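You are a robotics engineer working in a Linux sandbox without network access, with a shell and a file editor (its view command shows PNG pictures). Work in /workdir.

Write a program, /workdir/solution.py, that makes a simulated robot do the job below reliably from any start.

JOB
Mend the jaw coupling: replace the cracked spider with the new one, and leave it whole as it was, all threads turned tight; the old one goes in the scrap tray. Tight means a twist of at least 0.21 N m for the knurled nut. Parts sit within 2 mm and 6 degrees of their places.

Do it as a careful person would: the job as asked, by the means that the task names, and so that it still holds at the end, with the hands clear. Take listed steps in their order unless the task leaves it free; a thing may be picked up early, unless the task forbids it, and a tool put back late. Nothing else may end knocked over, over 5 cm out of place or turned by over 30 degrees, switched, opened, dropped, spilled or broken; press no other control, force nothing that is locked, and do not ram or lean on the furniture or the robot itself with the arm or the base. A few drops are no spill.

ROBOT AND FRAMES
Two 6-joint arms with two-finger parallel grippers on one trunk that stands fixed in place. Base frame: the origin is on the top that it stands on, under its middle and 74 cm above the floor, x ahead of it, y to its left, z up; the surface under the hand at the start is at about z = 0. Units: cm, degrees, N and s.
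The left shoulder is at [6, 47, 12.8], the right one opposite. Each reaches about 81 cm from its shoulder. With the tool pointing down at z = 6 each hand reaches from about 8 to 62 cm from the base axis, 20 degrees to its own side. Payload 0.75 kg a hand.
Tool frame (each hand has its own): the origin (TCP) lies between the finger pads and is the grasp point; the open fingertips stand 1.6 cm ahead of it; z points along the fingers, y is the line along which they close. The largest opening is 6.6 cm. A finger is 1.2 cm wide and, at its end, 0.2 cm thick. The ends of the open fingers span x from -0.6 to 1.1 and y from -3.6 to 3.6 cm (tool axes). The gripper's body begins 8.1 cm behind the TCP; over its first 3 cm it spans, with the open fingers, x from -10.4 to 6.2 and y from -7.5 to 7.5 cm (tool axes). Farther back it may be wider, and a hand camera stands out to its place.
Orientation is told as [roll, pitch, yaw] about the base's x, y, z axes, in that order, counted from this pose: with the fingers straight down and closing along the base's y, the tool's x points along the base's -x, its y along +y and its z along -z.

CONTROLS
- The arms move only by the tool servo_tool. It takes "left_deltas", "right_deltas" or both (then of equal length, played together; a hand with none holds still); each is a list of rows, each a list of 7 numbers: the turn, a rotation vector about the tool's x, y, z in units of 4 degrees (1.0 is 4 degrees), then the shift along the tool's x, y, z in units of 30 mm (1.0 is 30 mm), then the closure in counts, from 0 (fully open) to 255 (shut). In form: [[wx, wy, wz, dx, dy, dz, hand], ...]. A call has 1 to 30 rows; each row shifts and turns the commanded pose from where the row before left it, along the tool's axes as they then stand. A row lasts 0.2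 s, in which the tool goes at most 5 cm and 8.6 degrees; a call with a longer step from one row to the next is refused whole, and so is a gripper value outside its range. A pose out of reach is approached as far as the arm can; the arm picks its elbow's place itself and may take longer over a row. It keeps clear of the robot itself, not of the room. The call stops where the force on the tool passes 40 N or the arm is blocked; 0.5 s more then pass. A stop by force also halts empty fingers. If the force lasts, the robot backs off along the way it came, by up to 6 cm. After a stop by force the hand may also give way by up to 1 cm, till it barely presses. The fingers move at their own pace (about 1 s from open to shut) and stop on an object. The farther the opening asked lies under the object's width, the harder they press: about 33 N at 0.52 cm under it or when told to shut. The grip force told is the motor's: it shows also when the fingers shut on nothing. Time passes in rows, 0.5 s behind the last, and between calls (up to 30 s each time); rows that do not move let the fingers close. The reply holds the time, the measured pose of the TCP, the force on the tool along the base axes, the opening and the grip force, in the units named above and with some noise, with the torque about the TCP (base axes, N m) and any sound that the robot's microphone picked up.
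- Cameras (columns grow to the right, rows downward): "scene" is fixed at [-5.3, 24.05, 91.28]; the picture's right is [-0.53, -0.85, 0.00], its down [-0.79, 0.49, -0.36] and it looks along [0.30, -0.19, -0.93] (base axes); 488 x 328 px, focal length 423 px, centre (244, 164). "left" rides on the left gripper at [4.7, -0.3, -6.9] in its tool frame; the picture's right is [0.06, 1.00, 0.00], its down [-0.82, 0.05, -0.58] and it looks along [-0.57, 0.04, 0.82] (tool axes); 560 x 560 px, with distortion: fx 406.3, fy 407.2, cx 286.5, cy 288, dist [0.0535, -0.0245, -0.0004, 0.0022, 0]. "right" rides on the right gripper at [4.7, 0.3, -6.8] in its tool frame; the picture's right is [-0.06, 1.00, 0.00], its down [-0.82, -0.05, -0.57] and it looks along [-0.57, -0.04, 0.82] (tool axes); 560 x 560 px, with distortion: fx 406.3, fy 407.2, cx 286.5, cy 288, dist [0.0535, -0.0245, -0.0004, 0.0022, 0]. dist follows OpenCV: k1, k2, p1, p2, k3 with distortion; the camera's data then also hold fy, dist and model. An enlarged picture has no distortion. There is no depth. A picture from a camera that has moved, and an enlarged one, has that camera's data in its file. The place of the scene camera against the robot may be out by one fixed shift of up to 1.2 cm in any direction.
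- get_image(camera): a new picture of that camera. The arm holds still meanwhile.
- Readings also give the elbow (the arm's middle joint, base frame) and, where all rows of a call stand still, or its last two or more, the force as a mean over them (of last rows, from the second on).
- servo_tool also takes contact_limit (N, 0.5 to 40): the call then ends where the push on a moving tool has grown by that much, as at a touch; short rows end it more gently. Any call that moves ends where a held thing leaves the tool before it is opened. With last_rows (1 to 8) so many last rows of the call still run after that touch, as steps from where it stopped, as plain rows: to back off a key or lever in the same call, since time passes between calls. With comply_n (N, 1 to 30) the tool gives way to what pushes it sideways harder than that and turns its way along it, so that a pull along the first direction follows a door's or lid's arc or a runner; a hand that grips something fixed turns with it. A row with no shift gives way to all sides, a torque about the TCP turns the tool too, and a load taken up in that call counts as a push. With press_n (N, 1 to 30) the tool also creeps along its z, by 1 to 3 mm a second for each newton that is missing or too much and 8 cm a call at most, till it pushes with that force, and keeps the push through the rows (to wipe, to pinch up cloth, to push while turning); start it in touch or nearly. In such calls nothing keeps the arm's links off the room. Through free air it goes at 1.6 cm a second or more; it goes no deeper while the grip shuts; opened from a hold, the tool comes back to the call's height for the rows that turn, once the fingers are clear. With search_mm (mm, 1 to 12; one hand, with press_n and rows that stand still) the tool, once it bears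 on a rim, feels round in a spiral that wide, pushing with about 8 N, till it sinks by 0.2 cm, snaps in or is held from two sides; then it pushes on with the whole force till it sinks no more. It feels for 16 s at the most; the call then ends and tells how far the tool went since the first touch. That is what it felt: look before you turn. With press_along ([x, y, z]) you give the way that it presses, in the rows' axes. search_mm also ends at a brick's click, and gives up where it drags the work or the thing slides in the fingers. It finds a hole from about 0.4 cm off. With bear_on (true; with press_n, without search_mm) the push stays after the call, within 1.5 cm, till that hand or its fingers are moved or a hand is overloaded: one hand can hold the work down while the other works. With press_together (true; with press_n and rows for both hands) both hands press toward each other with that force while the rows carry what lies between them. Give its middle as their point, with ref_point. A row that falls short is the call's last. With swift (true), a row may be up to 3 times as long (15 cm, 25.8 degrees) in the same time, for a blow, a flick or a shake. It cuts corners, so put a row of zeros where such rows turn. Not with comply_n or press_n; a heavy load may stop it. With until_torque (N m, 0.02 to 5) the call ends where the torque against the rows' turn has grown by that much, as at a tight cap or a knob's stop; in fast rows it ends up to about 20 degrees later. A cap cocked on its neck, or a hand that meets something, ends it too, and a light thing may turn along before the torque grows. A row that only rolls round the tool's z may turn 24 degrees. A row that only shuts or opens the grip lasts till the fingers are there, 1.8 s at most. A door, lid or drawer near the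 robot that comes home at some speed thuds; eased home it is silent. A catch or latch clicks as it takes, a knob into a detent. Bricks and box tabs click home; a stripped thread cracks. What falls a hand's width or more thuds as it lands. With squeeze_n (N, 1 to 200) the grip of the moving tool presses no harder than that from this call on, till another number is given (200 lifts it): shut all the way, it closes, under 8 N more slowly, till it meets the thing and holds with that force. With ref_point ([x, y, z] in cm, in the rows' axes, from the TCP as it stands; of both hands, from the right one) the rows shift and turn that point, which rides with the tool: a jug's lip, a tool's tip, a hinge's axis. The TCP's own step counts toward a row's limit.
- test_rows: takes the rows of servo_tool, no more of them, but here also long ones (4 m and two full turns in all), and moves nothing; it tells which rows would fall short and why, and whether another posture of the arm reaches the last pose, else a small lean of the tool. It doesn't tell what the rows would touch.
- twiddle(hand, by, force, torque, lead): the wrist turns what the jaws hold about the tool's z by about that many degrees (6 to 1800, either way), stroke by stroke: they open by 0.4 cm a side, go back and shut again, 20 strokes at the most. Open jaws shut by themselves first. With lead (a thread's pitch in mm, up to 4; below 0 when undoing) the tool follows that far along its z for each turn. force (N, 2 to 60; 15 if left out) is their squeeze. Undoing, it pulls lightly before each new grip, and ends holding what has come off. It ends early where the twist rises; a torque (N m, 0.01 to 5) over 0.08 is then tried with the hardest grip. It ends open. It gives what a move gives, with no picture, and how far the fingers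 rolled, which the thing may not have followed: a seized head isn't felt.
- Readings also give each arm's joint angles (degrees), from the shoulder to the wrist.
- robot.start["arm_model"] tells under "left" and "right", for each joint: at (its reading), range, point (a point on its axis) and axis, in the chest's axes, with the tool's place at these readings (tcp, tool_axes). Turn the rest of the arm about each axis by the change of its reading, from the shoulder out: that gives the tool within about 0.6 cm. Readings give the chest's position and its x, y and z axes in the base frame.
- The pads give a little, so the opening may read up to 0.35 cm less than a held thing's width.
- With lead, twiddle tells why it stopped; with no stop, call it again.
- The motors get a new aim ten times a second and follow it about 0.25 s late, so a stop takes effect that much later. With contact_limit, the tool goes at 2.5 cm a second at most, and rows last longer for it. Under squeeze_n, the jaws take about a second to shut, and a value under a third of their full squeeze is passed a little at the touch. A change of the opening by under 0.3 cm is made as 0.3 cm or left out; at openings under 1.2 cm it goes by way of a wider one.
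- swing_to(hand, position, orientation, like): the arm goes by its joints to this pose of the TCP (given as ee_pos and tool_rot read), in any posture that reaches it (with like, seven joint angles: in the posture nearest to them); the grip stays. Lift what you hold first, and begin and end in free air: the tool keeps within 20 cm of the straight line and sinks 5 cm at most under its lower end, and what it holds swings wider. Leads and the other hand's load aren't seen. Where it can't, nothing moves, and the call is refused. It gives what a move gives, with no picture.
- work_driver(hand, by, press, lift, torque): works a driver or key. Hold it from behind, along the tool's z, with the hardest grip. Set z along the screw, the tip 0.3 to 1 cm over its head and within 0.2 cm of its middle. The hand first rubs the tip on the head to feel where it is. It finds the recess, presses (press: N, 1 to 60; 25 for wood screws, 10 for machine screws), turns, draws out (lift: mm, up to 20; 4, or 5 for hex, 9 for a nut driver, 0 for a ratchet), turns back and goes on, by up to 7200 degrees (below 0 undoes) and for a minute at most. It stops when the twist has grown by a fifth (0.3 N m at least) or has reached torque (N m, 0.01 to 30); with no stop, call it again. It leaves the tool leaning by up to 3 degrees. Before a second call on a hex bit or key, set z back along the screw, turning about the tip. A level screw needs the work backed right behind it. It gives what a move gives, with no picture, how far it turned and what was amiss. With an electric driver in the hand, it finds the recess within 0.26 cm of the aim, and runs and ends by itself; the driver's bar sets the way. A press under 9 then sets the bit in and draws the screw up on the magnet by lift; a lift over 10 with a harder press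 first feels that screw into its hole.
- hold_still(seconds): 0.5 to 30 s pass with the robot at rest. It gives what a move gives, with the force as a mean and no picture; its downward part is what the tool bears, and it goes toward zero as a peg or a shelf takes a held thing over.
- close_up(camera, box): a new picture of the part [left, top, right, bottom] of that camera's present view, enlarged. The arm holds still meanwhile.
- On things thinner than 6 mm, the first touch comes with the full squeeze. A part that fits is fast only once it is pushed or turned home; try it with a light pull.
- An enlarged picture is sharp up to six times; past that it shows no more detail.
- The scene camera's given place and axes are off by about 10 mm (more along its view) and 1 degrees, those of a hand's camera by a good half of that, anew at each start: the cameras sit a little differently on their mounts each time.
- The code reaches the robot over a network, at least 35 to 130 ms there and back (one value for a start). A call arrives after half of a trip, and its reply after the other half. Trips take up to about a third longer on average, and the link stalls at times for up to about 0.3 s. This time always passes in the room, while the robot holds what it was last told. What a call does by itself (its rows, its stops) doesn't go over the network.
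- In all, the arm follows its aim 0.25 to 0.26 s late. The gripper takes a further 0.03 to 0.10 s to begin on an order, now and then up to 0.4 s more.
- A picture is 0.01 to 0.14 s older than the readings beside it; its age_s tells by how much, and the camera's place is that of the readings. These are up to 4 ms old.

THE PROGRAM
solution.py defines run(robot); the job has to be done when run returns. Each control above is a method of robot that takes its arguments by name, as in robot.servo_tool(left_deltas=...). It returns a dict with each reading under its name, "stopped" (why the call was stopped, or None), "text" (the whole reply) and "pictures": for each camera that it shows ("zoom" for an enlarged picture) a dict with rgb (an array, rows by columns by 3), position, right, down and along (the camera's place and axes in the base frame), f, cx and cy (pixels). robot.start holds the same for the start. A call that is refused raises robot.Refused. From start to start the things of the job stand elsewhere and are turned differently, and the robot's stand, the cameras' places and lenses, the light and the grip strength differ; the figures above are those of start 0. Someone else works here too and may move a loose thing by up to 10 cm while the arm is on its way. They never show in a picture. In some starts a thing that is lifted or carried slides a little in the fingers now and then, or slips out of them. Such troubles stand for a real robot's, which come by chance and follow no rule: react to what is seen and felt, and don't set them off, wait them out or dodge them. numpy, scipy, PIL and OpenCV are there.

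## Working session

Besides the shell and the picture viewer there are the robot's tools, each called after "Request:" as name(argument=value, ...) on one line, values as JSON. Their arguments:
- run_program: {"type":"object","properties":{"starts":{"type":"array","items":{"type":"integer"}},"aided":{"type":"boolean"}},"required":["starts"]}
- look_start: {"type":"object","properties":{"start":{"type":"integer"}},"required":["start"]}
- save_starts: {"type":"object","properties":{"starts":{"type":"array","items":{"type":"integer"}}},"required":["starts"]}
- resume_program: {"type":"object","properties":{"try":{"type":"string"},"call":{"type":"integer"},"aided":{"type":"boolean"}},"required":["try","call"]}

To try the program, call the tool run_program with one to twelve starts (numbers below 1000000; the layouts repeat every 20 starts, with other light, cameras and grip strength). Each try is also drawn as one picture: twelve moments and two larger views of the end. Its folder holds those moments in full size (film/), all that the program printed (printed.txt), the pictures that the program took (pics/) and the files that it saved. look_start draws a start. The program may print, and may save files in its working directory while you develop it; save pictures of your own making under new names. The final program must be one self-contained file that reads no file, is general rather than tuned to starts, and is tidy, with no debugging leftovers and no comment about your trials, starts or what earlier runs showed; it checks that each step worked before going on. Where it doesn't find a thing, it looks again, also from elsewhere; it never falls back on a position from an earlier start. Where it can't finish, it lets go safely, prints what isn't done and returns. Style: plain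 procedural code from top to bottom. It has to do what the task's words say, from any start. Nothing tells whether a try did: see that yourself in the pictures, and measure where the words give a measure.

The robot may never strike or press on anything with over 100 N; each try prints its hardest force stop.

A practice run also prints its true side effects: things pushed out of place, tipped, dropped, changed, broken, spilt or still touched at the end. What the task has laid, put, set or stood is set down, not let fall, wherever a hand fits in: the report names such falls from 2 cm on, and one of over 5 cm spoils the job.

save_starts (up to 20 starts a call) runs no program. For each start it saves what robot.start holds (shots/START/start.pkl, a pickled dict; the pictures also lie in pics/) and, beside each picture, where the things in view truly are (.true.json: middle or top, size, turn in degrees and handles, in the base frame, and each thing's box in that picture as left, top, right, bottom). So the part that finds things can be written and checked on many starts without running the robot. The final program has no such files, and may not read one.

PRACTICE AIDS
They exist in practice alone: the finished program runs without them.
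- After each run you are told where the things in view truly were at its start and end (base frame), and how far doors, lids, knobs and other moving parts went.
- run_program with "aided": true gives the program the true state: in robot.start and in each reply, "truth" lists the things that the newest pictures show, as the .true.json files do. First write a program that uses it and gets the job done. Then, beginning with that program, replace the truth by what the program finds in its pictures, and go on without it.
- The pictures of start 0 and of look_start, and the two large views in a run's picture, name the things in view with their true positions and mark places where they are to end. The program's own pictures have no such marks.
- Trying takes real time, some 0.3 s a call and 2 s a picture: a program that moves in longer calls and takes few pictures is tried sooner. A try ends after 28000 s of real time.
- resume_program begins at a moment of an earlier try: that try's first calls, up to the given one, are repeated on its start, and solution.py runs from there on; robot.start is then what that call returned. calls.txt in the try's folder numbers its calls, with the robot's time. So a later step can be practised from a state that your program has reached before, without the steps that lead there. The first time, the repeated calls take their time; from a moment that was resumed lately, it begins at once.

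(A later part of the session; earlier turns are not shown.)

```bash
cd /workdir && cat src/d_motion.py
```

```text
# ---------------------------------------------------------------- moving an arm

def make_arm(side):
    start = world["robot"].start
    model = start["arm_model"][side]
    arm = dict(side=side, sign=1 if side == "left" else -1, model=model, closure=0, holds=None,
               shoulder=np.add(start["chest position"], model["point"][1]),
               skew=np.eye(4), offset=np.zeros(3), play=np.zeros(6))
    take_readings(arm, start)
    arm["aim"] = arm["read"]
    arm["given_mount"] = inverse(arm["read"]) @ camera_pose(start["pictures"][side])
    return arm


def take_readings(arm, reply):
    side = arm["side"]
    turned = Rotation.from_euler("xyz", reply[side + "_tool_rot"], degrees=True).as_matrix()
    arm["read"] = frame(turned, reply[side + "_ee_pos"]) @ DOWN
    arm["joints"], arm["opening"] = reply[side + "_joint angles"], reply[side + "_opening"]


def bearing(arm, point):
    return heading(np.asarray(point)[:2] - arm["shoulder"][:2])


def hand_pose(point, yaw, lean=0.0):
    """The hand pointing down, its fingers leaning away from its camera by that much."""
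    return shift(*point) @ turn("z", yaw) @ turn("y", -lean) @ DOWN


def yaw_of(hand):
    return heading(hand[:3, 1]) - 90


def lean_of(hand):
    return heading(-hand[2, 2::-2])


def true_pose(arm):
    """Where the hand truly is: its reading, put right by what its camera has seen."""
    read = arm["read"]
    waist = turn("z", bearing(arm, read[:3, 3]))
    return frame((waist @ arm["skew"] @ waist.T @ read)[:3, :3], read[:3, 3] + arm["offset"])


def held_pose(arm):
    return true_pose(arm) @ arm["in_hand"]


def as_read(arm, pose):
    place = pose[:3, 3] - arm["offset"]
    waist = turn("z", bearing(arm, place))
    return frame((waist @ arm["skew"].T @ waist.T @ pose)[:3, :3], place)


def jacobian(arm):
    """The turn and shift of the tool for one radian of each joint."""
    model, M, columns = arm["model"], shift(*world["robot"].start["chest position"]), []
    for axis, point, at, angle in zip(model["axis"], model["point"], model["at"], arm["joints"]):
        if np.any(axis):
            direction = M[:3, :3] @ axis
            columns.append(np.r_[direction, np.cross(direction, arm["read"][:3, 3] - apply(M, point))])
            R = Rotation.from_rotvec(np.radians(angle - at) * np.array(axis)).as_matrix()
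            M = M @ frame(R, point - R @ point)
    return np.column_stack(columns)


def in_joints(arm, change):
    J = jacobian(arm)
    return np.linalg.solve(J.T @ J + 1e-4 * np.eye(6), J.T @ change)


def dead_band(arm):
    """How far friction holds each joint behind its aim. That of the shoulder grows with the reach."""
    return np.radians([0.3, 0.0145 * apart(arm["read"][:3, 3], arm["shoulder"]), 0.4, 0.08, 0.06, 0.2])


def send(arm, rows, **options):
    """Play rows, follow the commanded pose and notice a part that leaves the fingers."""
    aim, read = arm["aim"], arm["read"]
    for first in range(0, len(rows), 30):
        batch = [[float(value) for value in row] + [arm["closure"]] for row in rows[first:first + 30]]
        reply = world["robot"].servo_tool(**{arm["side"] + "_deltas": batch}, **options)
        take_readings(arm, reply)
        for row in batch:
            arm["aim"] = arm["aim"] @ frame(Rotation.from_rotvec(np.radians(4) * np.array(row[:3])).as_matrix(),
                                            3 * np.array(row[3:6]))
        if reply["stopped"] or "out of reach" in reply["text"]:
            arm["aim"] = arm["read"]
            break
    left_behind = in_joints(arm, difference(arm["read"], arm["aim"]) - difference(read, aim))
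    arm["play"] = np.clip(arm["play"] + left_behind, -dead_band(arm), dead_band(arm))
    if arm["holds"] and reply["stopped"]:
        take_readings(arm, world["robot"].hold_still(seconds=2))
    if arm["holds"] and arm["opening"] < 1.2 * arm["holds"]["radius"]:
        part, arm["holds"] = arm["holds"], None
        world["poses"][part["name"]] = upright(held_pose(arm))
        raise Mishap(f"the {part['name']} slipped out of the fingers")
    return reply


def rows_for(arm, change, spin=0.0, pace=2.5):
    """Rows that turn and shift the commanded pose, and besides spin it about the vertical."""
    count = int(np.ceil(max(np.linalg.norm(change[3:]) / pace,
                            (np.degrees(np.linalg.norm(change[:3])) + abs(spin)) / 8, 1)))
    rows, last = [], arm["aim"]
    for part in np.arange(1, count + 1) / count:
        pose = displaced(arm["aim"], part * change)
        pose[:3, :3] = turn("z", part * spin)[:3, :3] @ pose[:3, :3]
        step = difference(np.eye(4), inverse(last) @ pose)
        rows.append(np.r_[np.degrees(step[:3]) / 4, step[3:] / 3])
        last = pose
    return rows


def within_reach(arm, pose):
    """The pose, drawn toward the shoulder as far as it is out of reach."""
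    wrist = apply(as_read(arm, pose), [0, 0, -WRIST_TO_TOOL]) - arm["shoulder"]
    out = np.hypot(wrist[0], wrist[1])
    excess = max(out - np.sqrt(max(WRIST_REACH ** 2 - wrist[2] ** 2, 1)), 0)
    return shift(*(-excess / out * wrist[:2])) @ pose


def move(arm, goal, pace=2.5):
    """Go straight to a pose, turning the way round that the wrist allows."""
    goal = as_read(arm, within_reach(arm, goal))
    for _ in range(3):
        now = arm["read"]
        waists = [bearing(arm, pose[:3, 3]) for pose in (now, goal)]
        spin = waists[1] + wrap(yaw_of(goal) - waists[1]) - waists[0] - wrap(yaw_of(now) - waists[0])
        unspun = frame((turn("z", -spin) @ goal)[:3, :3], goal[:3, 3])
        stopped = send(arm, rows_for(arm, difference(now, unspun), spin, pace))["stopped"]
        if not stopped:
            return
        if "left the tool" not in stopped:
            break
    raise Mishap(f"the {arm['side']} arm was stopped on its way")


def nudge(arm, change):
    """Make a small move. Each joint that has to reverse is also told the way it loses to friction.
    Tells whether it went without meeting something hard."""
    wanted = in_joints(arm, change)
    way = np.sign(wanted) * (np.abs(wanted) > np.radians(0.06))
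    extra = way * dead_band(arm) - np.abs(way) * arm["play"]
    stopped = send(arm, rows_for(arm, change + jacobian(arm) @ extra, pace=0.8))["stopped"]
    return not stopped or "left the tool" in stopped


def settle(arm, goal, tolerance=0.08):
    """Close in on a pose near by, through free air."""
    for _ in range(6):
        error = difference(arm["read"], as_read(arm, goal))
        off, angle = np.linalg.norm(error[3:] * [1, 1, 0.6]), np.degrees(np.linalg.norm(error[:3]))
        askew = angle > 8 * tolerance
        if off < tolerance and not askew:
            return
        if angle > 8:
            move(arm, goal, pace=1.0)
        elif not nudge(arm, error * np.repeat([askew, 1 if off > 0.3 else 0.8], 3)):
            raise Mishap(f"the {arm['side']} hand met something")


def climb(arm, goal, give=0.5, step=0.5, slack=0.0):
    """Go up or down to a place along the plumb line through it, or till the hand stays behind by
    `give` because it bears on something. Tells whether it got there."""
    way, behind_by = np.sign(goal[2] - true_pose(arm)[2, 3]), 0.0
    while behind_by < give:
        rest = goal - true_pose(arm)[:3, 3]
        if way * rest[2] < 0.1:
            return True
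        stride = np.clip(0.85 * way * rest[2], 0.12, step)
        aside = rest[:2] * np.clip(0.7 - slack / (np.linalg.norm(rest[:2]) + 1e-6), 0, 1) * (behind_by < 0.3)
        if not nudge(arm, np.r_[0, 0, 0, aside, way * stride]):
            return False
        gained = way * (true_pose(arm)[2, 3] + rest[2] - goal[2])
        behind_by = 0.0 if gained > 0.7 * stride else behind_by + stride - gained
    send(arm, rows_for(arm, np.array([0, 0, 0, 0, 0, -way * behind_by])))
    return False


def set_opening(arm, opening, squeeze=200):
    """Move the fingers and wait till they stand."""
    arm["closure"] = int(round(255 * (1 - opening / WIDE_OPEN)))
    for _ in range(5):
        before = arm["opening"]
        send(arm, [np.zeros(6)] * 2, squeeze_n=squeeze)
        if abs(arm["opening"] - opening) < 0.1 or abs(arm["opening"] - before) < 0.04:
            return


def straightened(hand):
    """The hand with no more lean than it can travel with."""
    return hand @ turn("y", np.clip(lean_of(hand), -8, 22) - lean_of(hand)).T


def travel(arm, goal):
    """Up, across and down; over the coupling where the way leads past it."""
    now = true_pose(arm)
    hanging = now[2, 3] + 0.4 - lowest(arm["holds"], held_pose(arm)) if arm["holds"] else 0.0
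    way = np.linspace(now[:3, 3], goal[:3, 3], 40)
    floor = TRAY_RIM + 2.0
    if "fixture" not in world or apart(way, world["fixture"][:3, 3]).min() < 11:
        floor = STUD_TOP + 1.0
    level = max(floor + max(hanging, 1.8), min(now[2, 3], goal[2, 3]))
    if apart(now[:3, 3], goal[:3, 3]) > 2.5 or abs(wrap(yaw_of(goal) - yaw_of(now))) > 20:
        start = shift(z=max(max(level, goal[2, 3]) + 0.5 - now[2, 3], 0)) @ straightened(now)
        end = shift(z=max(max(level, min(now[2, 3], 20)) - goal[2, 3], 0)) @ straightened(goal)
        if not np.allclose(start, now, atol=[0.05, 0.05, 0.05, 1.2]):
            move(arm, start)
        if not np.allclose(end, goal, atol=[0.05, 0.05, 0.05, 0.7]):
            move(arm, end)
    move(arm, goal)


def go_home(arm):
    home = hand_pose((24, 43 * arm["sign"], 24), 0)
    if apart(true_pose(arm)[:3, 3], home[:3, 3]) > 3:
        travel(arm, home)


def use(arm):
    """Put the other arm out of the way."""
    for other in world["arms"]:
        if other is not arm:
            go_home(other)
    return arm
```

```bash
cd /workdir && cat src/e_look.py
```

```text
# ---------------------------------------------------------------- looking

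def hand_picture(arm):
    return world["robot"].get_image(camera=arm["side"])["pictures"][arm["side"]]


def calibrate_camera(arm):
    """Find where the camera sits on its hand from how it sees the fingers against the bare table."""
    for x, lean in ((25, -25), (21, -35), (29, -30)):
        travel(arm, hand_pose((x, 44 * arm["sign"], 18), 0, lean))
        sightings = []
        for opening in (3.0, WIDE_OPEN):
            set_opening(arm, opening)
            picture = hand_picture(arm)
            arm["balance"] = colour_balance(picture)
            outline = finger_outline(arm["opening"])
            sightings.append((make_view(picture, np.eye(4), arm["balance"]), lambda eye, outline=outline: outline))
        tool, quality = fit(sightings, inverse(arm["given_mount"]), (1, 1, 0.8), (70, 40, 15, 6, 3, 2),
                            pivot=arm["given_mount"][:3, 3])
        if quality > 0.8:
            arm["mount"] = inverse(tool)
            return
    raise Unfinished(f"the {arm['side']} camera does not show its fingers clearly")


def look(arm):
    picture = hand_picture(arm)
    arm["read"] = camera_pose(picture) @ inverse(arm["given_mount"])
    tool = true_pose(arm)
    view = make_view(picture, tool @ arm["mount"], arm["balance"])
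    return without(view, finger_covers(view, tool, arm["opening"]))


def look_at_scene():
    picture = world["robot"].get_image(camera="scene")["pictures"]["scene"]
    return make_view(picture, camera_pose(picture), colour_balance(picture))


def lookouts():
    """Views of the whole work place, one after the other: the scene camera, then the hands'."""
    use(None)
    yield look_at_scene()
    for stations in (((12, 20), (28, 20)), ((20, 7), (38, 24), (14, 33))):
        for arm in world["arms"]:
            for x, y in stations:
                travel(use(arm), hand_pose((x, y * arm["sign"], 28), 0))
                yield look(arm)


def robot_feet():
    """The middle and radius of the scene camera's post and of each arm's base."""
    return [(np.zeros(3), 5.0)] + [(arm["shoulder"], 10.0) for arm in world["arms"]]


def blobs(view, colour, radius, top, height):
    """Places on the table where a patch of that colour has about that size, the likeliest first."""
    mask = cv2.morphologyEx(coloured(view, colour), cv2.MORPH_CLOSE, np.ones((3, 3), np.uint8))
    _, _, stats, middles = cv2.connectedComponentsWithStats(mask)
    found = []
    for (_, _, width, length, area), middle in zip(stats[1:], middles[1:]):
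        if area < 15:
            continue
        place = on_level(view, middle, top - height / 2)
        if not (-12 < place[0] < 64 and abs(place[1]) < 64) or any(apart(place, foot) < r for foot, r in robot_feet()):
            continue
        M = shift(place[0], place[1], top)
        expected = silhouette(view, M, radius, height)
        size = area / max(cv2.contourArea(expected), 1)
        if 0.12 < size < 1.8 and max(width, length) < 1.6 * max(cv2.boundingRect(expected)[2:]):
            around = apply(shift(place[0], place[1]), np.vstack([ring(radius + 1.5), ring(2 * radius + 3)]))
            score = min(size, 0.6) + share(view, "table", around) - 2 * share(view, "white", around)
            if score > 0.3:
                found.append((score, M))
    return [M for _, M in sorted(found, key=lambda entry: -entry[0])]


def best_fit(view, outline_from, starts, doubt, accept, pivot=(0, 0, 0), either_way=False):
    """The best acceptable fit from any of the starts, or None."""
    best, best_quality = None, 0.0
    for start in starts:
        distance = np.linalg.norm(start[:3, 3] + pivot - view["camera"][:3, 3])
        reach = float(np.clip(view["lens"][0, 0] * 0.5 / distance, 6, 24))
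        reaches = (reach, reach, reach / 2, reach / 2, max(reach / 4, 3), 2.5, 2)
        M, quality = fit([(view, outline_from)], start, doubt, reaches, pivot, either_way)
        if quality > best_quality + 0.06 and accept(M, quality):
            best, best_quality = M, quality
        if best_quality > 0.75:
            break
    return best


def scattered(M, spacing, rings=1):
    yield M
    for count in range(1, rings + 1):
        for point in ring(count * spacing, 0, 6 * count):
            yield shift(*point) @ M


def fit_fixture(view, starts, face, doubt):
    def accept(M, quality):
        return quality > 0.66 and share(view, "green", apply(M, ring(3.3, BLOCK_TOP))) > 0.05 and tilt_of(M) < 12

    return best_fit(view, lambda eye: fixture_outline(eye, face), starts, doubt, accept, (0, 0, HUB_SEAT))


def anchor(arm, view, face, seen=None):
    """Put the arm's readings right by the fixture, which never moves. Gives the view, put right too."""
    for spacing, rings, doubt in ((0.5, 1, (0.5, 0.5, 0.4)), (0.8, 3, (3, 3, 1.0))):
        if seen is None:
            seen = fit_fixture(view, scattered(world["fixture"], spacing, rings), face, doubt)
    if seen is None:
        return view
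    tool = world["fixture"] @ inverse(seen) @ true_pose(arm)
    waist = turn("z", bearing(arm, arm["read"][:3, 3]))
    arm["skew"] = waist.T @ frame(tool[:3, :3] @ arm["read"][:3, :3].T) @ waist
    arm["offset"] = tool[:3, 3] - arm["read"][:3, 3]
    return dict(view, camera=tool @ arm["mount"])


def meet_fixture(arm, guess):
    """Look at the supposed fixture from near by and, if it is there, anchor the arm to it."""
    for back in (5, 7):
        yaw = bearing(arm, guess[:3, 3])
        travel(use(arm), hand_pose(apply(shift(*guess[:2, 3]) @ turn("z", yaw), [-back, 0, 20]), yaw))
        view = look(arm)
        starts = [start @ turn("z", angle) for angle in (0, 15, -15, 30, -30, 45)
                  for start in scattered(shift(*guess[:2, 3]) @ frame(guess[:3, :3]), 1.0, 6)]
        seen = fit_fixture(view, starts, HUB_SEAT, (4, 6, 1.5))
        if seen is not None:
            if "fixture" not in world:
                place = apply(seen, [0, 0, HUB_SEAT])
                world["fixture"] = shift(place[0], place[1]) @ frame(upright(seen)[:3, :3])
            anchor(arm, view, HUB_SEAT, seen)
            return True
        greens = blobs(view, "green", BLOCK_HALF * 1.2, BLOCK_TOP, 2.0)
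        guess = min(greens, key=lambda M: apart(M[:3, 3], guess[:3, 3]), default=guess)
    return False


def find_fixture():
    for view in lookouts():
        for guess in blobs(view, "green", BLOCK_HALF * 1.2, BLOCK_TOP, 3.0)[:2]:
            first, second = by_nearness(guess[:3, 3])
            if meet_fixture(first, guess):
                if not meet_fixture(second, world["fixture"]):
                    print(f"The {second['side']} camera did not make out the coupling at first sight.")
                return
    raise Unfinished("the coupling is nowhere to be seen")


def fit_part(view, part, starts, aloft, squash=1.0):
    """The pose of a part, or None. One that lies on the table has its foot in shadow."""
    face = np.vstack([ring(0.5 * part["radius"] if part is NUT else 0.95), ring(0.7 * part["radius"])])
    by_silhouette = aloft and part is NUT
    outline_from = nut_silhouette if by_silhouette else lambda eye: part_outline(eye, part, squash)
    doubt = (1.5 if by_silhouette else 3, 10 if part["legs"] else 0.01, 1.0)
    for either_way in (False, True):
        def accept(M, quality):
            return quality > (0.62 if either_way else 0.55) and share(view, part["colour"], apply(M, face)) > 0.25

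        M = best_fit(view, outline_from, starts, doubt, accept, either_way=either_way)
        if M is not None:
            return M
    return None


def spun(part, starts):
    return [start @ turn("z", angle) for start in starts for angle in ((0, 20, 40) if part["legs"] else (0,))]


def on_shaft(M):
    return apart(M[:3, 3], world["fixture"][:3, 3]) < 1.5 and M[2, 3] > LOWER_FACE


def fit_on_shaft(view, part, guess):
    stud = silhouette(view, world["fixture"] @ shift(z=STUD_TOP), 0.5, STUD_TOP - SPIDER_SEAT)
    heights = np.arange(part["seat"], STUD_TOP + part["bore"] + 0.5, 0.7) - guess[2, 3]
    starts = [guess] + [shift(z=z) @ guess for z in heights] + list(scattered(guess, 0.5))
    M = fit_part(without(view, [stud]) if part["legs"] else view, part, spun(part, starts), aloft=True)
    return None if M is None or part is HUB and M[2, 3] < SPIDER_SEAT else M


def fit_lying(view, part, guess):
    """A part that lies flat, or nearly. In the yellow tray the nut is found by its hole, and a hub
    that is too low lies on its top face."""
    starts = [guess] if tilt_of(guess) < 35 and not on_shaft(guess) else []
    for top in (part["height"], part["height"] + PLATE_TOP):
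        places = blobs(view, part["colour"], part["radius"], top, 0.0 if part is HUB else 0.7)[:2]
        if part is NUT:
            places += blobs(view, "dark", NUT["hole"], top, 0.0)[:3]
        starts += [start for place in places for start in scattered(place @ frame(upright(guess)[:3, :3]), 0.5)]
    M = fit_part(view, part, spun(part, starts), aloft=False)
    if M is None or part is not HUB:
        return M
    return None if on_shaft(M) else turned_over(HUB, M) if M[2, 3] < HUB["height"] - 0.45 else M


def fit_tumbled(view, part):
    """A part in any pose, on the table or on top of the coupling."""
    matches = []
    for floor in (0.0, world["open_face"]):
        for blob in blobs(view, part["colour"], part["radius"], floor + part["radius"], part["radius"])[:2]:
            if (floor > 0) == (apart(blob[:3, 3], world["fixture"][:3, 3]) < BLOCK_HALF):
                matches.append(match_shape(view, part, blob[:3, 3] - [0, 0, part["radius"] / 2], floor))
    M, overlap = max(matches, key=lambda match: match[1], default=(None, 0.0))
    return M if overlap > 0.78 else None


def see_part(arm, part, guess):
    """One look at a part that is expected at a pose. Gives its pose, or None.
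    Nut and spider look the same from both faces, so they keep the side up that the guess has."""
    view, M = look(arm), None
    face_up = turned_over(part, guess) if guess[2, 2] < 0 else guess
    if on_shaft(guess):
        view = anchor(arm, view, world["open_face"])
        M = fit_on_shaft(view, part, face_up)
    if M is None:
        M = fit_lying(view, part, face_up)
    if M is None:
        M = fit_tumbled(view, part)
    if M is None:
        return None
    if part is not HUB and M[:3, 2] @ guess[:3, 2] < -0.3:
        M = turned_over(part, M)
    world["poses"][part["name"]] = M
    return M


def see_in_hand(arm):
    """Measure how the held part sits in the fingers. Gives the view."""
    part, view, tool = arm["holds"], look(arm), true_pose(arm)
    expected = held_pose(arm)
    starts = [displaced(expected, np.r_[np.radians(tip) * tool[:3, 1], x * tool[:3, 0] + z * tool[:3, 2]])
              for tip in (0, -15, 15) for z in (0, 0.5, -0.5, 1.0) for x in (0, -0.5, 0.5)]
    squash = min((arm["opening"] + 0.08) / (2 * part["radius"]), 1.0)
    M = fit_part(dict(view, blind=0 * view["blind"]), part, starts, True, squash)
    if M is not None and abs(apply(inverse(tool), M[:3, 3])[1]) < 0.6:
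        arm["in_hand"] = inverse(tool) @ M
    return view


def see_tray(view, guess):
    """The rectangle near a guess that best covers the yellow and leaves out the table.
    Gives its pose, or None, and what share of it is seen to be yellow."""
    steps = np.arange(-60, 61) * 0.4
    points = np.stack(np.meshgrid(steps + guess[0, 3], steps + guess[1, 3], [TRAY_RIM / 2], indexing="ij"), -1)[:, :, 0]
    pixels = project(view, points.reshape(-1, 3)).reshape(len(steps), len(steps), 2)
    evidence = np.float32(sample(coloured(view, "yellow"), pixels)) - sample(coloured(view, "table"), pixels)
    best, best_score = None, 0.12
    for yaw in heading(guess[:3, 0]) + np.arange(0, 180, 7.5):
        local = apply(inverse(shift(*guess[:2, 3]) @ turn("z", yaw)), points[35:-35, 35:-35])
        inside = np.float32((np.abs(local[..., :2]) < TRAY_HALF).all(-1))
        score = cv2.filter2D(evidence, -1, inside / inside.sum(), borderType=cv2.BORDER_CONSTANT)
        score = score - 0.001 * apart(points, guess[:3, 3])
        if score.max() > best_score + 0.002:
            best_score = score.max()
            best = shift(*points.reshape(-1, 3)[score.argmax(), :2]) @ turn("z", yaw)
    return best, best_score


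def spot_tray(view):
    for guess in blobs(view, "yellow", TRAY_HALF[0], TRAY_RIM, TRAY_RIM)[:1]:
        return see_tray(view, guess)
    return None, 0.0


def survey():
    """Map the bare table and what stands on it, and find the tray and the new spider."""
    free, pale = np.zeros((2,) + CELLS.shape[:2], bool)
    poses, tray_score = world["poses"], 0.0
    for number, view in enumerate(lookouts()):
        if number > 0:
            pixels = project(view, CELLS.reshape(-1, 3)).reshape(CELLS.shape[:2] + (2,))
            free |= sample(coloured(view, "table"), pixels) > 0
            pale |= sample(coloured(view, "white"), pixels) > 0
        tray, score = spot_tray(view)
        if tray is not None and score > tray_score:
            poses["tray"], tray_score = tray, score * (1.0 if number else 0.5)
        for M in blobs(view, NEW["colour"], NEW["radius"], NEW["height"], NEW["height"])[:1]:
            if NEW["name"] not in poses or apart(M[:3, 3], poses[NEW["name"]][:3, 3]) < 7:
                poses[NEW["name"]] = M
        if number >= 4 and "tray" in poses and NEW["name"] in poses:
            break
    tall = pale & ~free & (apart(CELLS, world["fixture"][:3, 3]) > 10)
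    world["tall"] = CELLS[cv2.morphologyEx(np.uint8(tall), cv2.MORPH_OPEN, np.ones((2, 2), np.uint8)) > 0]
    world["free"] = free
    if "tray" not in poses:
        raise Unfinished("the scrap tray is nowhere to be seen")


def find_tray():
    for view in lookouts():
        tray, _ = spot_tray(view)
        if tray is not None:
            world["poses"]["tray"] = tray
            return
    raise Unfinished("the scrap tray is nowhere to be seen")
```

```bash
cd /workdir && sed -n 1,330p src/f_task.py
```

```text
# ---------------------------------------------------------------- choosing arm, place and turn

def at_coupling():
    return world["fixture"][:3, 3]


def by_nearness(point):
    return sorted(world["arms"], key=lambda arm: apart(arm["shoulder"], point))


def stretch(arm, point):
    """How far out a place is for an arm; the coupling counts for more, as it is high."""
    return apart(arm["shoulder"], point) - (0 if apart(point, world["fixture"][:3, 3]) < 1.5 else 3.5)


def arm_for(source, target):
    """The arm that best reaches both places, or else the first."""
    best = min(world["arms"], key=lambda arm: max(stretch(arm, source), stretch(arm, target)))
    if max(stretch(best, source), stretch(best, target)) < 57.3:
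        return best
    return by_nearness(source)[0]


def lean_for(arm, *places):
    """A far place is reached with the fingers leaning outward."""
    return float(np.clip(max(2.5 * (stretch(arm, place) - 50) * (stretch(arm, place) < 58) for place in places), 0, 18))


def box_points(half_x, half_y, z, spacing=1.5):
    xs, ys = [np.linspace(-half, half, int(2 * half / spacing) + 2) for half in (half_x, half_y)]
    return np.array([(x, y, z) for x in xs for y in ys])


def obstacles(part):
    """Points on the tops of everything that the hand must keep clear of."""
    fixture, rim = world["fixture"], box_points(*TRAY_HALF, TRAY_RIM)
    points = [world["tall"] + [0, 0, 30], apply(fixture, ring(0.4, STUD_TOP, 6)), apply(fixture, ring(2.9, STUD_TOP)),
              apply(fixture, box_points(BLOCK_HALF, BLOCK_HALF, BLOCK_TOP)),
              apply(fixture, box_points(PLATE_HALF, PLATE_HALF, PLATE_TOP)),
              apply(world["poses"]["tray"], rim[(np.abs(rim[:, :2]) == TRAY_HALF).any(1)])]
    points += [apply(shift(*foot[:2]), ring(radius, 30)) for foot, radius in robot_feet()]
    for other in (NUT, HUB, OLD, NEW):
        if other is not part and other["name"] in world["poses"]:
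            points.append(apply(world["poses"][other["name"]], ring(other["radius"], 0, 12)))
    return np.vstack(points)


def awkwardness(arm, part, hands):
    """For each of those poses of the hand: how near it comes to things, how far it turns the wrist
    and how far it is out of reach."""
    things, off_axis, costs = obstacles(part), apart(hands[0][:3, 3], at_coupling()), []
    if off_axis < BLOCK_HALF:
        things = things[(things[:, 2] > 20) | (apart(things, at_coupling()) < 0.5) & (off_axis > 1.2)]
    hull = np.vstack([box_points(8.3, 7.5, -8.1, 3.0) - [2.1, 0, 0], box_points(2.5, 3, -4.5, 3.0) + [5.5, 0, 0]]
                     + [[(x, side * y, z)] * 4 for side in (1, -1) for x in (-0.6, 1.1)
                        for y, z in ((3.6, 1.6), (4.9, -1.5), (6.5, -4.5))])
    for hand in hands:
        points, high = apply(hand, hull), shift(z=3) @ hand
        gaps = np.where(things[:, 2] > points[:, 2:] - 0.3, apart(points[:, None], things), 9).min(1)
        twist = abs(wrap(yaw_of(hand) - bearing(arm, hand[:3, 3])))
        costs.append((np.maximum(2.5 - gaps, 0) ** 2).sum() + (twist / 60) ** 2 + 100 * (twist > 160)
                     + 20 * apart(within_reach(arm, high)[:3, 3], high[:3, 3]))
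    return np.array(costs)


def free_spot(part, arms):
    """A bare place near the coupling that those arms reach."""
    room = cv2.distanceTransform(np.uint8(world["free"]), cv2.DIST_L2, 5)
    things = obstacles(part)
    gaps = apart(CELLS[:, :, None], things)
    to_fixture = apart(CELLS, world["fixture"][:3, 3])
    shortfalls = [5.5 - room, 6.5 - gaps.min(2), 11 - gaps[:, :, things[:, 2] > 20].min(2), 14.5 - to_fixture]
    for arm in arms:
        out = apart(CELLS, arm["shoulder"])
        shortfalls += [out - (50 if len(arms) == 1 else 55), 28 - out, 3 * (out - 59)]
    cost = to_fixture + sum((np.maximum(shortfall, 0) * 2) ** 2 for shortfall in shortfalls)
    return CELLS.reshape(-1, 3)[cost.argmin()]


# ---------------------------------------------------------------- picking up and setting down

def grasp_pose(part, M, yaw, lean):
    """The hand on a part, about at that yaw. A spider is taken by two opposite legs, and a part that
    has tumbled across its level diameter."""
    if tumbled(M):
        middle = apply(M, [0, 0, -part["bore"] / 2])
        middle[2] = max(middle[2], lowest(part, M) + 1.0)
        if 30 < tilt_of(M) < 150:
            yaw -= wrap(yaw - heading(M[:3, 2]), 180)
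        return hand_pose(middle, yaw, lean) @ shift(-0.2, 0, -1.0)
    twist = yaw - heading(M[:3, 0])
    if part["legs"]:
        twist -= wrap(twist - 30, 60)
    return M @ hand_pose((0, 0, 0.009 * abs(lean) - part["grip"]), twist, lean) @ shift(-0.2, 0, -1.0)


def excess_lean(in_hand):
    """How much farther than it can the hand would have to lean to have a part upright."""
    lean = lean_of(inverse(in_hand))
    return lean - np.clip(lean, *LEAN_LIMITS)


def choose_grasp(arm, part, M, usual_lean):
    """The roomiest grasp. The hand leans otherwise than usual only where that is needed, to keep
    clear of something or to turn a tumbled part upright."""
    M = M if tumbled(M) else upright(M)
    leans = (0, -20, LEAN_LIMITS[0], 30) if tumbled(M) else (usual_lean, 30, -20)
    hands = [grasp_pose(part, M, yaw, lean) for lean in leans for yaw in bearing(arm, M[:3, 3]) + np.arange(-180, 180, 15)]
    if tumbled(M):
        faults = [(max(abs(excess_lean(inverse(hand) @ M)) - 30, 0) / 10) ** 2 + (lean_of(hand) / 30) ** 2
                  + 100 * (M[:3, 2] @ hand[:3, 1]) ** 2 for hand in hands]
    else:
        faults = [20 * (abs(lean_of(hand) - usual_lean) > 1) for hand in hands]
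    return hands[np.argmin(awkwardness(arm, part, hands) + faults)]


def guesses(part):
    """Where the part was last seen, the shaft if it was near, all that looks like it, and the tray."""
    last = world["poses"].get(part["name"])
    turned = np.eye(4) if last is None else frame(upright(last)[:3, :3])
    if last is not None:
        yield last if on_shaft(last) or tumbled(last) else shift(*last[:2, 3], min(last[2, 3], part["height"] + 1)) @ turned
        if apart(last[:3, 3], at_coupling()) < 8:
            yield shift(*at_coupling()[:2], part["seat"]) @ turned
    for number, view in enumerate(lookouts()):
        for M in blobs(view, part["colour"], part["radius"], part["height"], 0.0 if part is HUB else part["height"])[:2]:
            yield M @ turned
        if number == 0:
            yield shift(*world["poses"]["tray"][:2, 3], TRAY_RIM + 3) @ turned


def hover_over(part, target):
    """Find a part and stop over it, with the arm that suits the way to the target."""
    for guess in guesses(part):
        for _ in range(5):
            arm = use(arm_for(guess[:3, 3], target))
            hand = choose_grasp(arm, part, guess, lean_for(arm, guess[:3, 3], target))
            arm["lean"], above = lean_of(hand), 3.5 if on_shaft(guess) else 6.5
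            if apart(guess[:3, 3], at_coupling()) < 9 and not on_shaft(guess):
                above = max(above, STUD_TOP + 3.4 - hand[2, 3])
            travel(arm, shift(z=above) @ hand)
            M = see_part(arm, part, guess)
            if M is None:
                break
            if tumbled(M):
                as_guessed = tumbled(guess) and M[:3, 2] @ guess[:3, 2] > 0.95
            else:
                as_guessed = not tumbled(guess) and abs(wrap(heading(M[:3, 0]) - heading(guess[:3, 0]), 60)) < 10
            if as_guessed and apart(M[:3, 3], guess[:3, 3]) < 2:
                return arm, M
            guess = M
    raise Unfinished(f"the {part['name']} is nowhere to be seen")


def pick_up(arm, part, M):
    yaw = yaw_of(true_pose(arm))
    for above in (part["radius"] + 0.8 if tumbled(M) else part["grip"] + 1.4, 0, 0, 0):
        goal = shift(z=above) @ grasp_pose(part, M, yaw, arm["lean"])
        if above == 0 and true_pose(arm)[2, 3] > goal[2, 3] + 1:
            settle(arm, shift(z=true_pose(arm)[2, 3] - goal[2, 3]) @ goal, 0.15)
            if not climb(arm, goal[:3, 3], step=0.7):
                raise Mishap(f"the fingers met something beside the {part['name']}")
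        settle(arm, goal, 0.2 if above else 0.1)
        if above == 0 and tumbled(M):
            break
        seen = see_part(arm, part, M)
        if seen is None or apart(seen[:3, 3], M[:3, 3]) > 1.5 or seen[:3, 2] @ M[:3, 2] < 0.9:
            raise Mishap(f"the {part['name']} is no longer where it was")
        M = seen
        error = difference(true_pose(arm), grasp_pose(part, M, yaw, arm["lean"]))
        if above == 0 and np.linalg.norm(error[3:] * [1, 1, 0.6]) < 0.15:
            break
    grip(arm, part, 1.3 if tumbled(M) else 0.45)
    if part["legs"] and not tumbled(M):
        M = M @ turn("z", 60 * round((yaw_of(true_pose(arm)) + 90 - heading(M[:3, 0])) / 60))
    arm["holds"], arm["in_hand"] = part, inverse(true_pose(arm)) @ M
    arm["in_hand"][1, 3] = 0
    if not on_shaft(M):
        move(arm, shift(z=4) @ true_pose(arm), pace=1.0)
    elif not lift_to(arm, STUD_TOP + 0.8 + M[2, 3] - lowest(part, M)):
        let_go(arm)
        raise Mishap(f"the {part['name']} does not come off")


def grip(arm, part, short_by=0.45):
    set_opening(arm, 0, part["squeeze"])
    if not -short_by - 0.1 * part["legs"] < arm["opening"] - 2 * part["radius"] < 0.25:
        raise Mishap(f"the fingers did not close properly on the {part['name']}")


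def lift_to(arm, top):
    """Draw the held part up the shaft till its top is that high."""
    return climb(arm, true_pose(arm)[:3, 3] + [0, 0, top - held_pose(arm)[2, 3]], give=1.6, slack=0.1)


def let_go(arm):
    """Open the fingers and draw them up out of the way. A part that only leans comes to lie flat."""
    part, arm["holds"] = arm["holds"], None
    if part:
        M = held_pose(arm)
        world["poses"][part["name"]] = M if tilt_of(M) > 65 else upright(M)
    set_opening(arm, WIDE_OPEN)
    if true_pose(arm)[2, 3] < 15:
        move(arm, shift(z=3) @ true_pose(arm), pace=1.0)


def holding_at(arm, point, yaw):
    """The pose of the hand that has the held part at a point, with that yaw of its own, and as
    upright as the hand can lean."""
    hand = turn("z", yaw) @ frame(arm["in_hand"][:3, :3].T) @ turn("y", excess_lean(arm["in_hand"]))
    return shift(*(point - apply(hand, arm["in_hand"][:3, 3]))) @ hand


def set_down(arm, place, floor=0.0):
    """Lower the held part till it stands, and let go. Tells whether the place was free."""
    part, yaws = arm["holds"], np.arange(0, 360, 15)
    attitude = holding_at(arm, np.zeros(3), 0) @ arm["in_hand"]
    rest = np.r_[place[:2], floor - lowest(part, attitude)]
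    yaw = yaws[awkwardness(arm, part, [holding_at(arm, rest, yaw) for yaw in yaws]).argmin()]
    travel(arm, holding_at(arm, rest + [0, 0, 4], yaw))
    if not tumbled(attitude):
        see_in_hand(arm)
    settle(arm, holding_at(arm, rest + [0, 0, 3.5], yaw), 0.2)
    if climb(arm, holding_at(arm, rest + [0, 0, 0.7], yaw)[:3, 3], slack=0.1):
        climb(arm, holding_at(arm, rest - [0, 0, 0.8], yaw)[:3, 3], give=0.35, step=0.25, slack=1.0)
    if held_pose(arm)[2, 3] > rest[2] + 1.1:
        move(arm, shift(z=4) @ true_pose(arm))
        return False
    let_go(arm)
    return True


def put_aside(arm, arms):
    """Set the held part down on the bare table, in reach of those arms."""
    for _ in range(4):
        spot = free_spot(arm["holds"], arms)
        if set_down(arm, spot):
            return
        world["free"] &= apart(CELLS, spot) > 3
    raise Unfinished(f"there is no free place for the {arm['holds']['name']}")


def put_in_tray(arm):
    for _ in range(5):
        tray = world["poses"]["tray"]
        yaw = bearing(arm, tray[:3, 3])
        travel(arm, hand_pose(apply(shift(*tray[:2, 3]) @ turn("z", yaw), [-5, 0, 14]), yaw))
        seen, _ = see_tray(see_in_hand(arm), tray)
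        if seen is None:
            break
        world["poses"]["tray"] = seen
        if stretch(arm, seen[:3, 3]) > 57.3:
            return put_aside(arm, world["arms"])
        if apart(seen[:3, 3], tray[:3, 3]) < 2.5 and set_down(arm, seen[:3, 3], TRAY_FLOOR):
            return
    put_aside(arm, [arm])
    find_tray()


def measure_at_shaft(arm):
    """Where the held part is against the fixture, from one picture that shows both."""
    view, part = see_in_hand(arm), arm["holds"]
    anchor(arm, without(view, [silhouette(view, held_pose(arm), part["radius"] + 0.1, part["height"])]),
           world["open_face"])
    return held_pose(arm)


def centre_over_stud(arm, point, yaw):
    """Bring the held part to a point over the stud, looking until it is there."""
    for _ in range(4):
        settle(arm, holding_at(arm, point, yaw))
        held = measure_at_shaft(arm)
        if apart(held[:3, 3], point) < 0.1 and tilt_of(held) < 1.0:
            return


def put_on_shaft(arm):
    """Slide the held part down the shaft, turning it a little where its jaws or legs do not mesh."""
    part = arm["holds"]
    axis = world["fixture"][:3, 3]
    seat_yaw = world["slot_yaw"] if part["legs"] else heading(world["fixture"][:3, 0])
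    period, twists, meshes_at = {
        NUT["name"]: (10, [], NUT_SEAT + THREAD_LENGTH),
        HUB["name"]: (120, sorted(range(-60, 61, 5), key=abs), SPIDER_SEAT + HUB["height"]),
    }.get(part["name"], (60, sorted(range(-28, 33, 4), key=abs), JAW_TOP + NEW["height"]))
    clear, entry = STUD_TOP + part["height"] + 0.8, STUD_TOP + part["bore"] + 0.4
    yaw = min(seat_yaw + np.arange(0, 360, period),
              key=lambda yaw: abs(wrap(yaw_of(holding_at(arm, axis, yaw)) - bearing(arm, axis))))

    def lower_to(top, aside, yaw, **options):
        return climb(arm, holding_at(arm, axis + aside + [0, 0, top], yaw)[:3, 3], **options)

    travel(arm, holding_at(arm, axis + [0, 0, clear + 0.7], yaw))
    measure_at_shaft(arm)
    settle(arm, holding_at(arm, axis + [0, 0, clear], yaw), 0.15)
    for aside in np.vstack([np.zeros((2, 3)), ring(0.13, 0, 5), ring(0.26, 0, 7)]):
        centre_over_stud(arm, axis + aside + [0, 0, entry], yaw)
        lower_to(max(entry - 1.4, meshes_at), aside, yaw, give=0.9, step=0.35)
        if measure_at_shaft(arm)[2, 3] < entry - 0.8:
            break
        lift_to(arm, entry)
    else:
        lift_to(arm, clear)
        put_aside(arm, [arm])
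        raise Mishap(f"the {part['name']} does not go over the stud")
    for twist in twists:
        lower_to(min(meshes_at + 0.35, held_pose(arm)[2, 3]), np.zeros(3), yaw, give=1.2, slack=0.06)
        held = measure_at_shaft(arm)
        nudge(arm, difference(true_pose(arm), holding_at(arm, held[:3, 3], yaw + twist)))
        lower_to(part["seat"] - 0.4, np.zeros(3), yaw + twist, give=0.7, step=0.4, slack=0.08)
        if measure_at_shaft(arm)[2, 3] < part["seat"] + 0.45:
            break
        lift_to(arm, meshes_at + 0.3)
    else:
        lower_to(meshes_at - 0.5, np.zeros(3), yaw, step=0.3, slack=0.08)
    let_go(arm)


def carry(arm, part, M, target, deliver):
    """Pick a part up and deliver it. If the arm cannot reach the target, or holds the part in an
    awkward way, it goes by way of the table."""
    pick_up(arm, part, M)
    if stretch(arm, target) > 57.3:
        put_aside(arm, world["arms"])
    elif tumbled(M) or not -1 < arm["lean"] < 20:
        put_aside(arm, [arm])
    else:
        deliver(arm)
```

```bash
cd /workdir && sed -n '331,$p' src/f_task.py
```

```text
def free_hands():
    for arm in world["arms"]:
        if arm["holds"]:
            put_aside(arm, [arm])
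        elif arm["closure"] or true_pose(arm)[2, 3] < 15:
            let_go(arm)


# ---------------------------------------------------------------- the nut

def roll(arm, angle, pace=20.0, **options):
    """Turn the wrist alone, counterclockwise as seen from above."""
    count = int(np.ceil(abs(angle) / pace)) + 1
    return send(arm, [np.array([0, 0, -angle / count / 4, 0, 0, 0])] * count, **options)


def twist_of(arm):
    return wrap(yaw_of(true_pose(arm)) - bearing(arm, arm["read"][:3, 3]))


def wind_back(arm, twist):
    """Open the fingers round the nut, raise them off the hub and turn the wrist to that twist."""
    set_opening(arm, 2 * NUT["radius"] + 1.8)
    rise = NUT_SEAT + 1.4 - true_pose(arm)[2, 3]
    if rise > 0:
        nudge(arm, np.array([0, 0, 0, 0, 0, rise]))
    for _ in range(3):
        if not roll(arm, twist - twist_of(arm))["stopped"]:
            return
    raise Mishap("the wrist cannot turn round the nut")


def grip_nut(arm, twist):
    """Shut the fingers on the nut, on its axis, with the wrist at that twist. Gives the nut's height."""
    axis, yaw = at_coupling(), bearing(arm, at_coupling()) + twist
    height = world["poses"][NUT["name"]][2, 3]
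    from_above = true_pose(arm)[2, 3] > height + 1.9
    if from_above:
        settle(arm, hand_pose(axis + [0, 0, height + 2.4], yaw), 0.15)
    else:
        wind_back(arm, twist)
    M = see_part(arm, NUT, world["poses"][NUT["name"]])
    if M is None or not on_shaft(M):
        raise Mishap("the nut is not on the stud")
    level = max(M[2, 3] + 0.6, NUT_SEAT + 0.8)
    if from_above:
        settle(arm, hand_pose(axis + [0, 0, height + 2.0], yaw), 0.15)
        if not climb(arm, axis + [0, 0, level + 0.2]):
            raise Mishap("the fingers met something beside the nut")
    settle(arm, hand_pose(axis + [0, 0, level], yaw), 0.1)
    grip(arm, NUT)
    return M[2, 3]


def unscrew(arm):
    for _ in range(12):
        height = grip_nut(arm, -150)
        roll(arm, 300, pace=15)
        if height > NUT_SEAT + THREAD_LENGTH - 0.06:
            break
    wind_back(arm, 0)
    let_go(arm)


def run_down(arm):
    """Turn the nut down its thread, slowly near the end. Tells whether it has come to its seat."""
    for stroke in range(14):
        height = grip_nut(arm, 150)
        near = height < NUT_SEAT + 0.2
        if stroke >= 4 and height > NUT_SEAT + THREAD_LENGTH - 0.1:
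            return False
        if height > NUT_SEAT + THREAD_LENGTH - 0.15:
            nudge(arm, np.array([0, 0, 0, 0, 0, -0.15]))
        if roll(arm, -300, pace=5 if near else 12, until_torque=0.12)["stopped"] and near:
            return True
    return False


def feel_twist(arm):
    """Turn the wrist clockwise by a little. Gives the torque against it."""
    reply = send(arm, [np.array([0, 0, 0.35, 0, 0, 0]), np.zeros(6), np.zeros(6)])
    return -np.dot(reply[arm["side"] + "_torque"], arm["read"][:3, 2])


def tighten(arm):
    """Twist the seated nut with the hardest grip. Gives the most it took, less the wrist's friction."""
    wind_back(arm, 68)
    friction = np.mean([feel_twist(arm) for _ in range(4)][1:])
    grip_nut(arm, 60)
    felt, most, opening = [0.0], 0.0, arm["opening"]
    for _ in range(40):
        felt.append(feel_twist(arm) - friction)
        most = max(most, np.mean(felt[-2:]))
        slipping = arm["opening"] < opening - 0.14 or most > TIGHT and np.mean(felt[-2:]) < most - 0.1
        if most > TIGHTEN_TO or slipping:
            break
    wind_back(arm, 0)
    return most


# ---------------------------------------------------------------- the steps of the job
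# Each step looks first. It tells that it is done, or else does a round of work and is called again.

def get_ready():
    for arm in world["arms"]:
        if "mount" not in arm:
            calibrate_camera(arm)
    find_fixture()
    survey()
    for part in (NUT, HUB, OLD):
        world["poses"][part["name"]] = world["fixture"] @ shift(z=part["seat"])
    world["slot_yaw"] = heading(world["fixture"][:3, 0])
    return True


def take_off(part):
    world["open_face"] = part["rests_on"]
    arm, M = hover_over(part, at_coupling())
    if min(apart(M[:3, 3], place) for place in (at_coupling(), world["poses"]["tray"][:3, 3])) > 9:
        return True
    if part is NUT and on_shaft(M):
        unscrew(arm)
        arm, M = hover_over(part, at_coupling())
    carry(arm, part, M, at_coupling(), lambda arm: put_aside(arm, [arm]))
    return False


def scrap_old_spider():
    arm, M = hover_over(OLD, world["poses"]["tray"][:3, 3])
    around = apply(M, ring(3.5, -OLD["height"]))
    if M[2, 3] < TRAY_RIM and not tumbled(M) and share(look(arm), "brass", around) > 0.55:
        return True
    if on_shaft(M) and M[2, 3] < JAW_TOP + 1.0:
        world["slot_yaw"] += 30 * round((heading(M[:3, 0]) - world["slot_yaw"]) / 30)
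    carry(arm, OLD, M, world["poses"]["tray"][:3, 3], put_in_tray)
    return False


def put_on(part):
    world["open_face"] = part["rests_on"]
    arm, M = hover_over(part, at_coupling())
    if on_shaft(M) and M[2, 3] < part["seat"] + 0.25 and not tumbled(M):
        return True
    carry(arm, part, M, at_coupling(), put_on_shaft)
    return False


def fasten_nut():
    """A nut that drops on to the hub before it is turned has not taken the thread: it is upside down."""
    world["open_face"] = NUT["rests_on"]
    arm, M = hover_over(NUT, at_coupling())
    if not on_shaft(M) or M[2, 3] > NUT_SEAT + THREAD_LENGTH + 0.3 or tilt_of(M) > 6:
        world.pop("twist", None)
        carry(arm, NUT, M, at_coupling(), put_on_shaft)
    elif M[2, 3] < NUT_SEAT + 0.3 and "twist" not in world:
        world["poses"][NUT["name"]] = turned_over(NUT, M)
    elif M[2, 3] < NUT_SEAT + 0.2 and world["twist"] > TIGHT + 0.04:
        return True
    else:
        world["twist"] = 0.0
        if run_down(arm):
            world["twist"] = tighten(arm)
        else:
            unscrew(arm)
            del world["twist"]
            arm, M = hover_over(NUT, at_coupling())
            carry(arm, NUT, M, at_coupling(), put_on_shaft)
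    return False


def clear_hands():
    use(None)
    return True


STEPS = [("find the coupling, the tray and the new spider", get_ready),
         ("take off the nut", lambda: take_off(NUT)),
         ("take off the upper hub", lambda: take_off(HUB)),
         ("put the cracked spider in the scrap tray", scrap_old_spider),
         ("put in the new spider", lambda: put_on(NEW)),
         ("put back the upper hub", lambda: put_on(HUB)),
         ("put back the nut and turn it tight", fasten_nut),
         ("make sure that the cracked spider lies in the tray", scrap_old_spider),
         ("draw the hands clear", clear_hands)]


def see_through(step, rounds=12):
    for _ in range(rounds):
        try:
            if "free" in world:
                free_hands()
            if step():
                return
        except Mishap as mishap:
            print(f"Trying again: {mishap}.")
    raise Unfinished("it did not work in many tries")


def give_up():
    """Set down what is held and draw the hands back, as far as that can be done."""
    for action in (free_hands, free_hands, clear_hands):
        try:
            action()
        except (Mishap, Unfinished, world["robot"].Refused) as trouble:
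            print(f"While letting go: {trouble}.")


def run(robot):
    world.clear()
    world.update(robot=robot, poses={}, open_face=HUB_SEAT)
    world["arms"] = [make_arm("right"), make_arm("left")]
    for number, (_, step) in enumerate(STEPS):
        try:
            see_through(step)
        except (Unfinished, robot.Refused) as trouble:
            print(f"Stopped: {trouble}. Not done: " + "; ".join(words for words, _ in STEPS[number:]) + ".")
            give_up()
            return
    print(f"The coupling is mended. The nut took a twist of {world['twist']:.2f} N m.")
```

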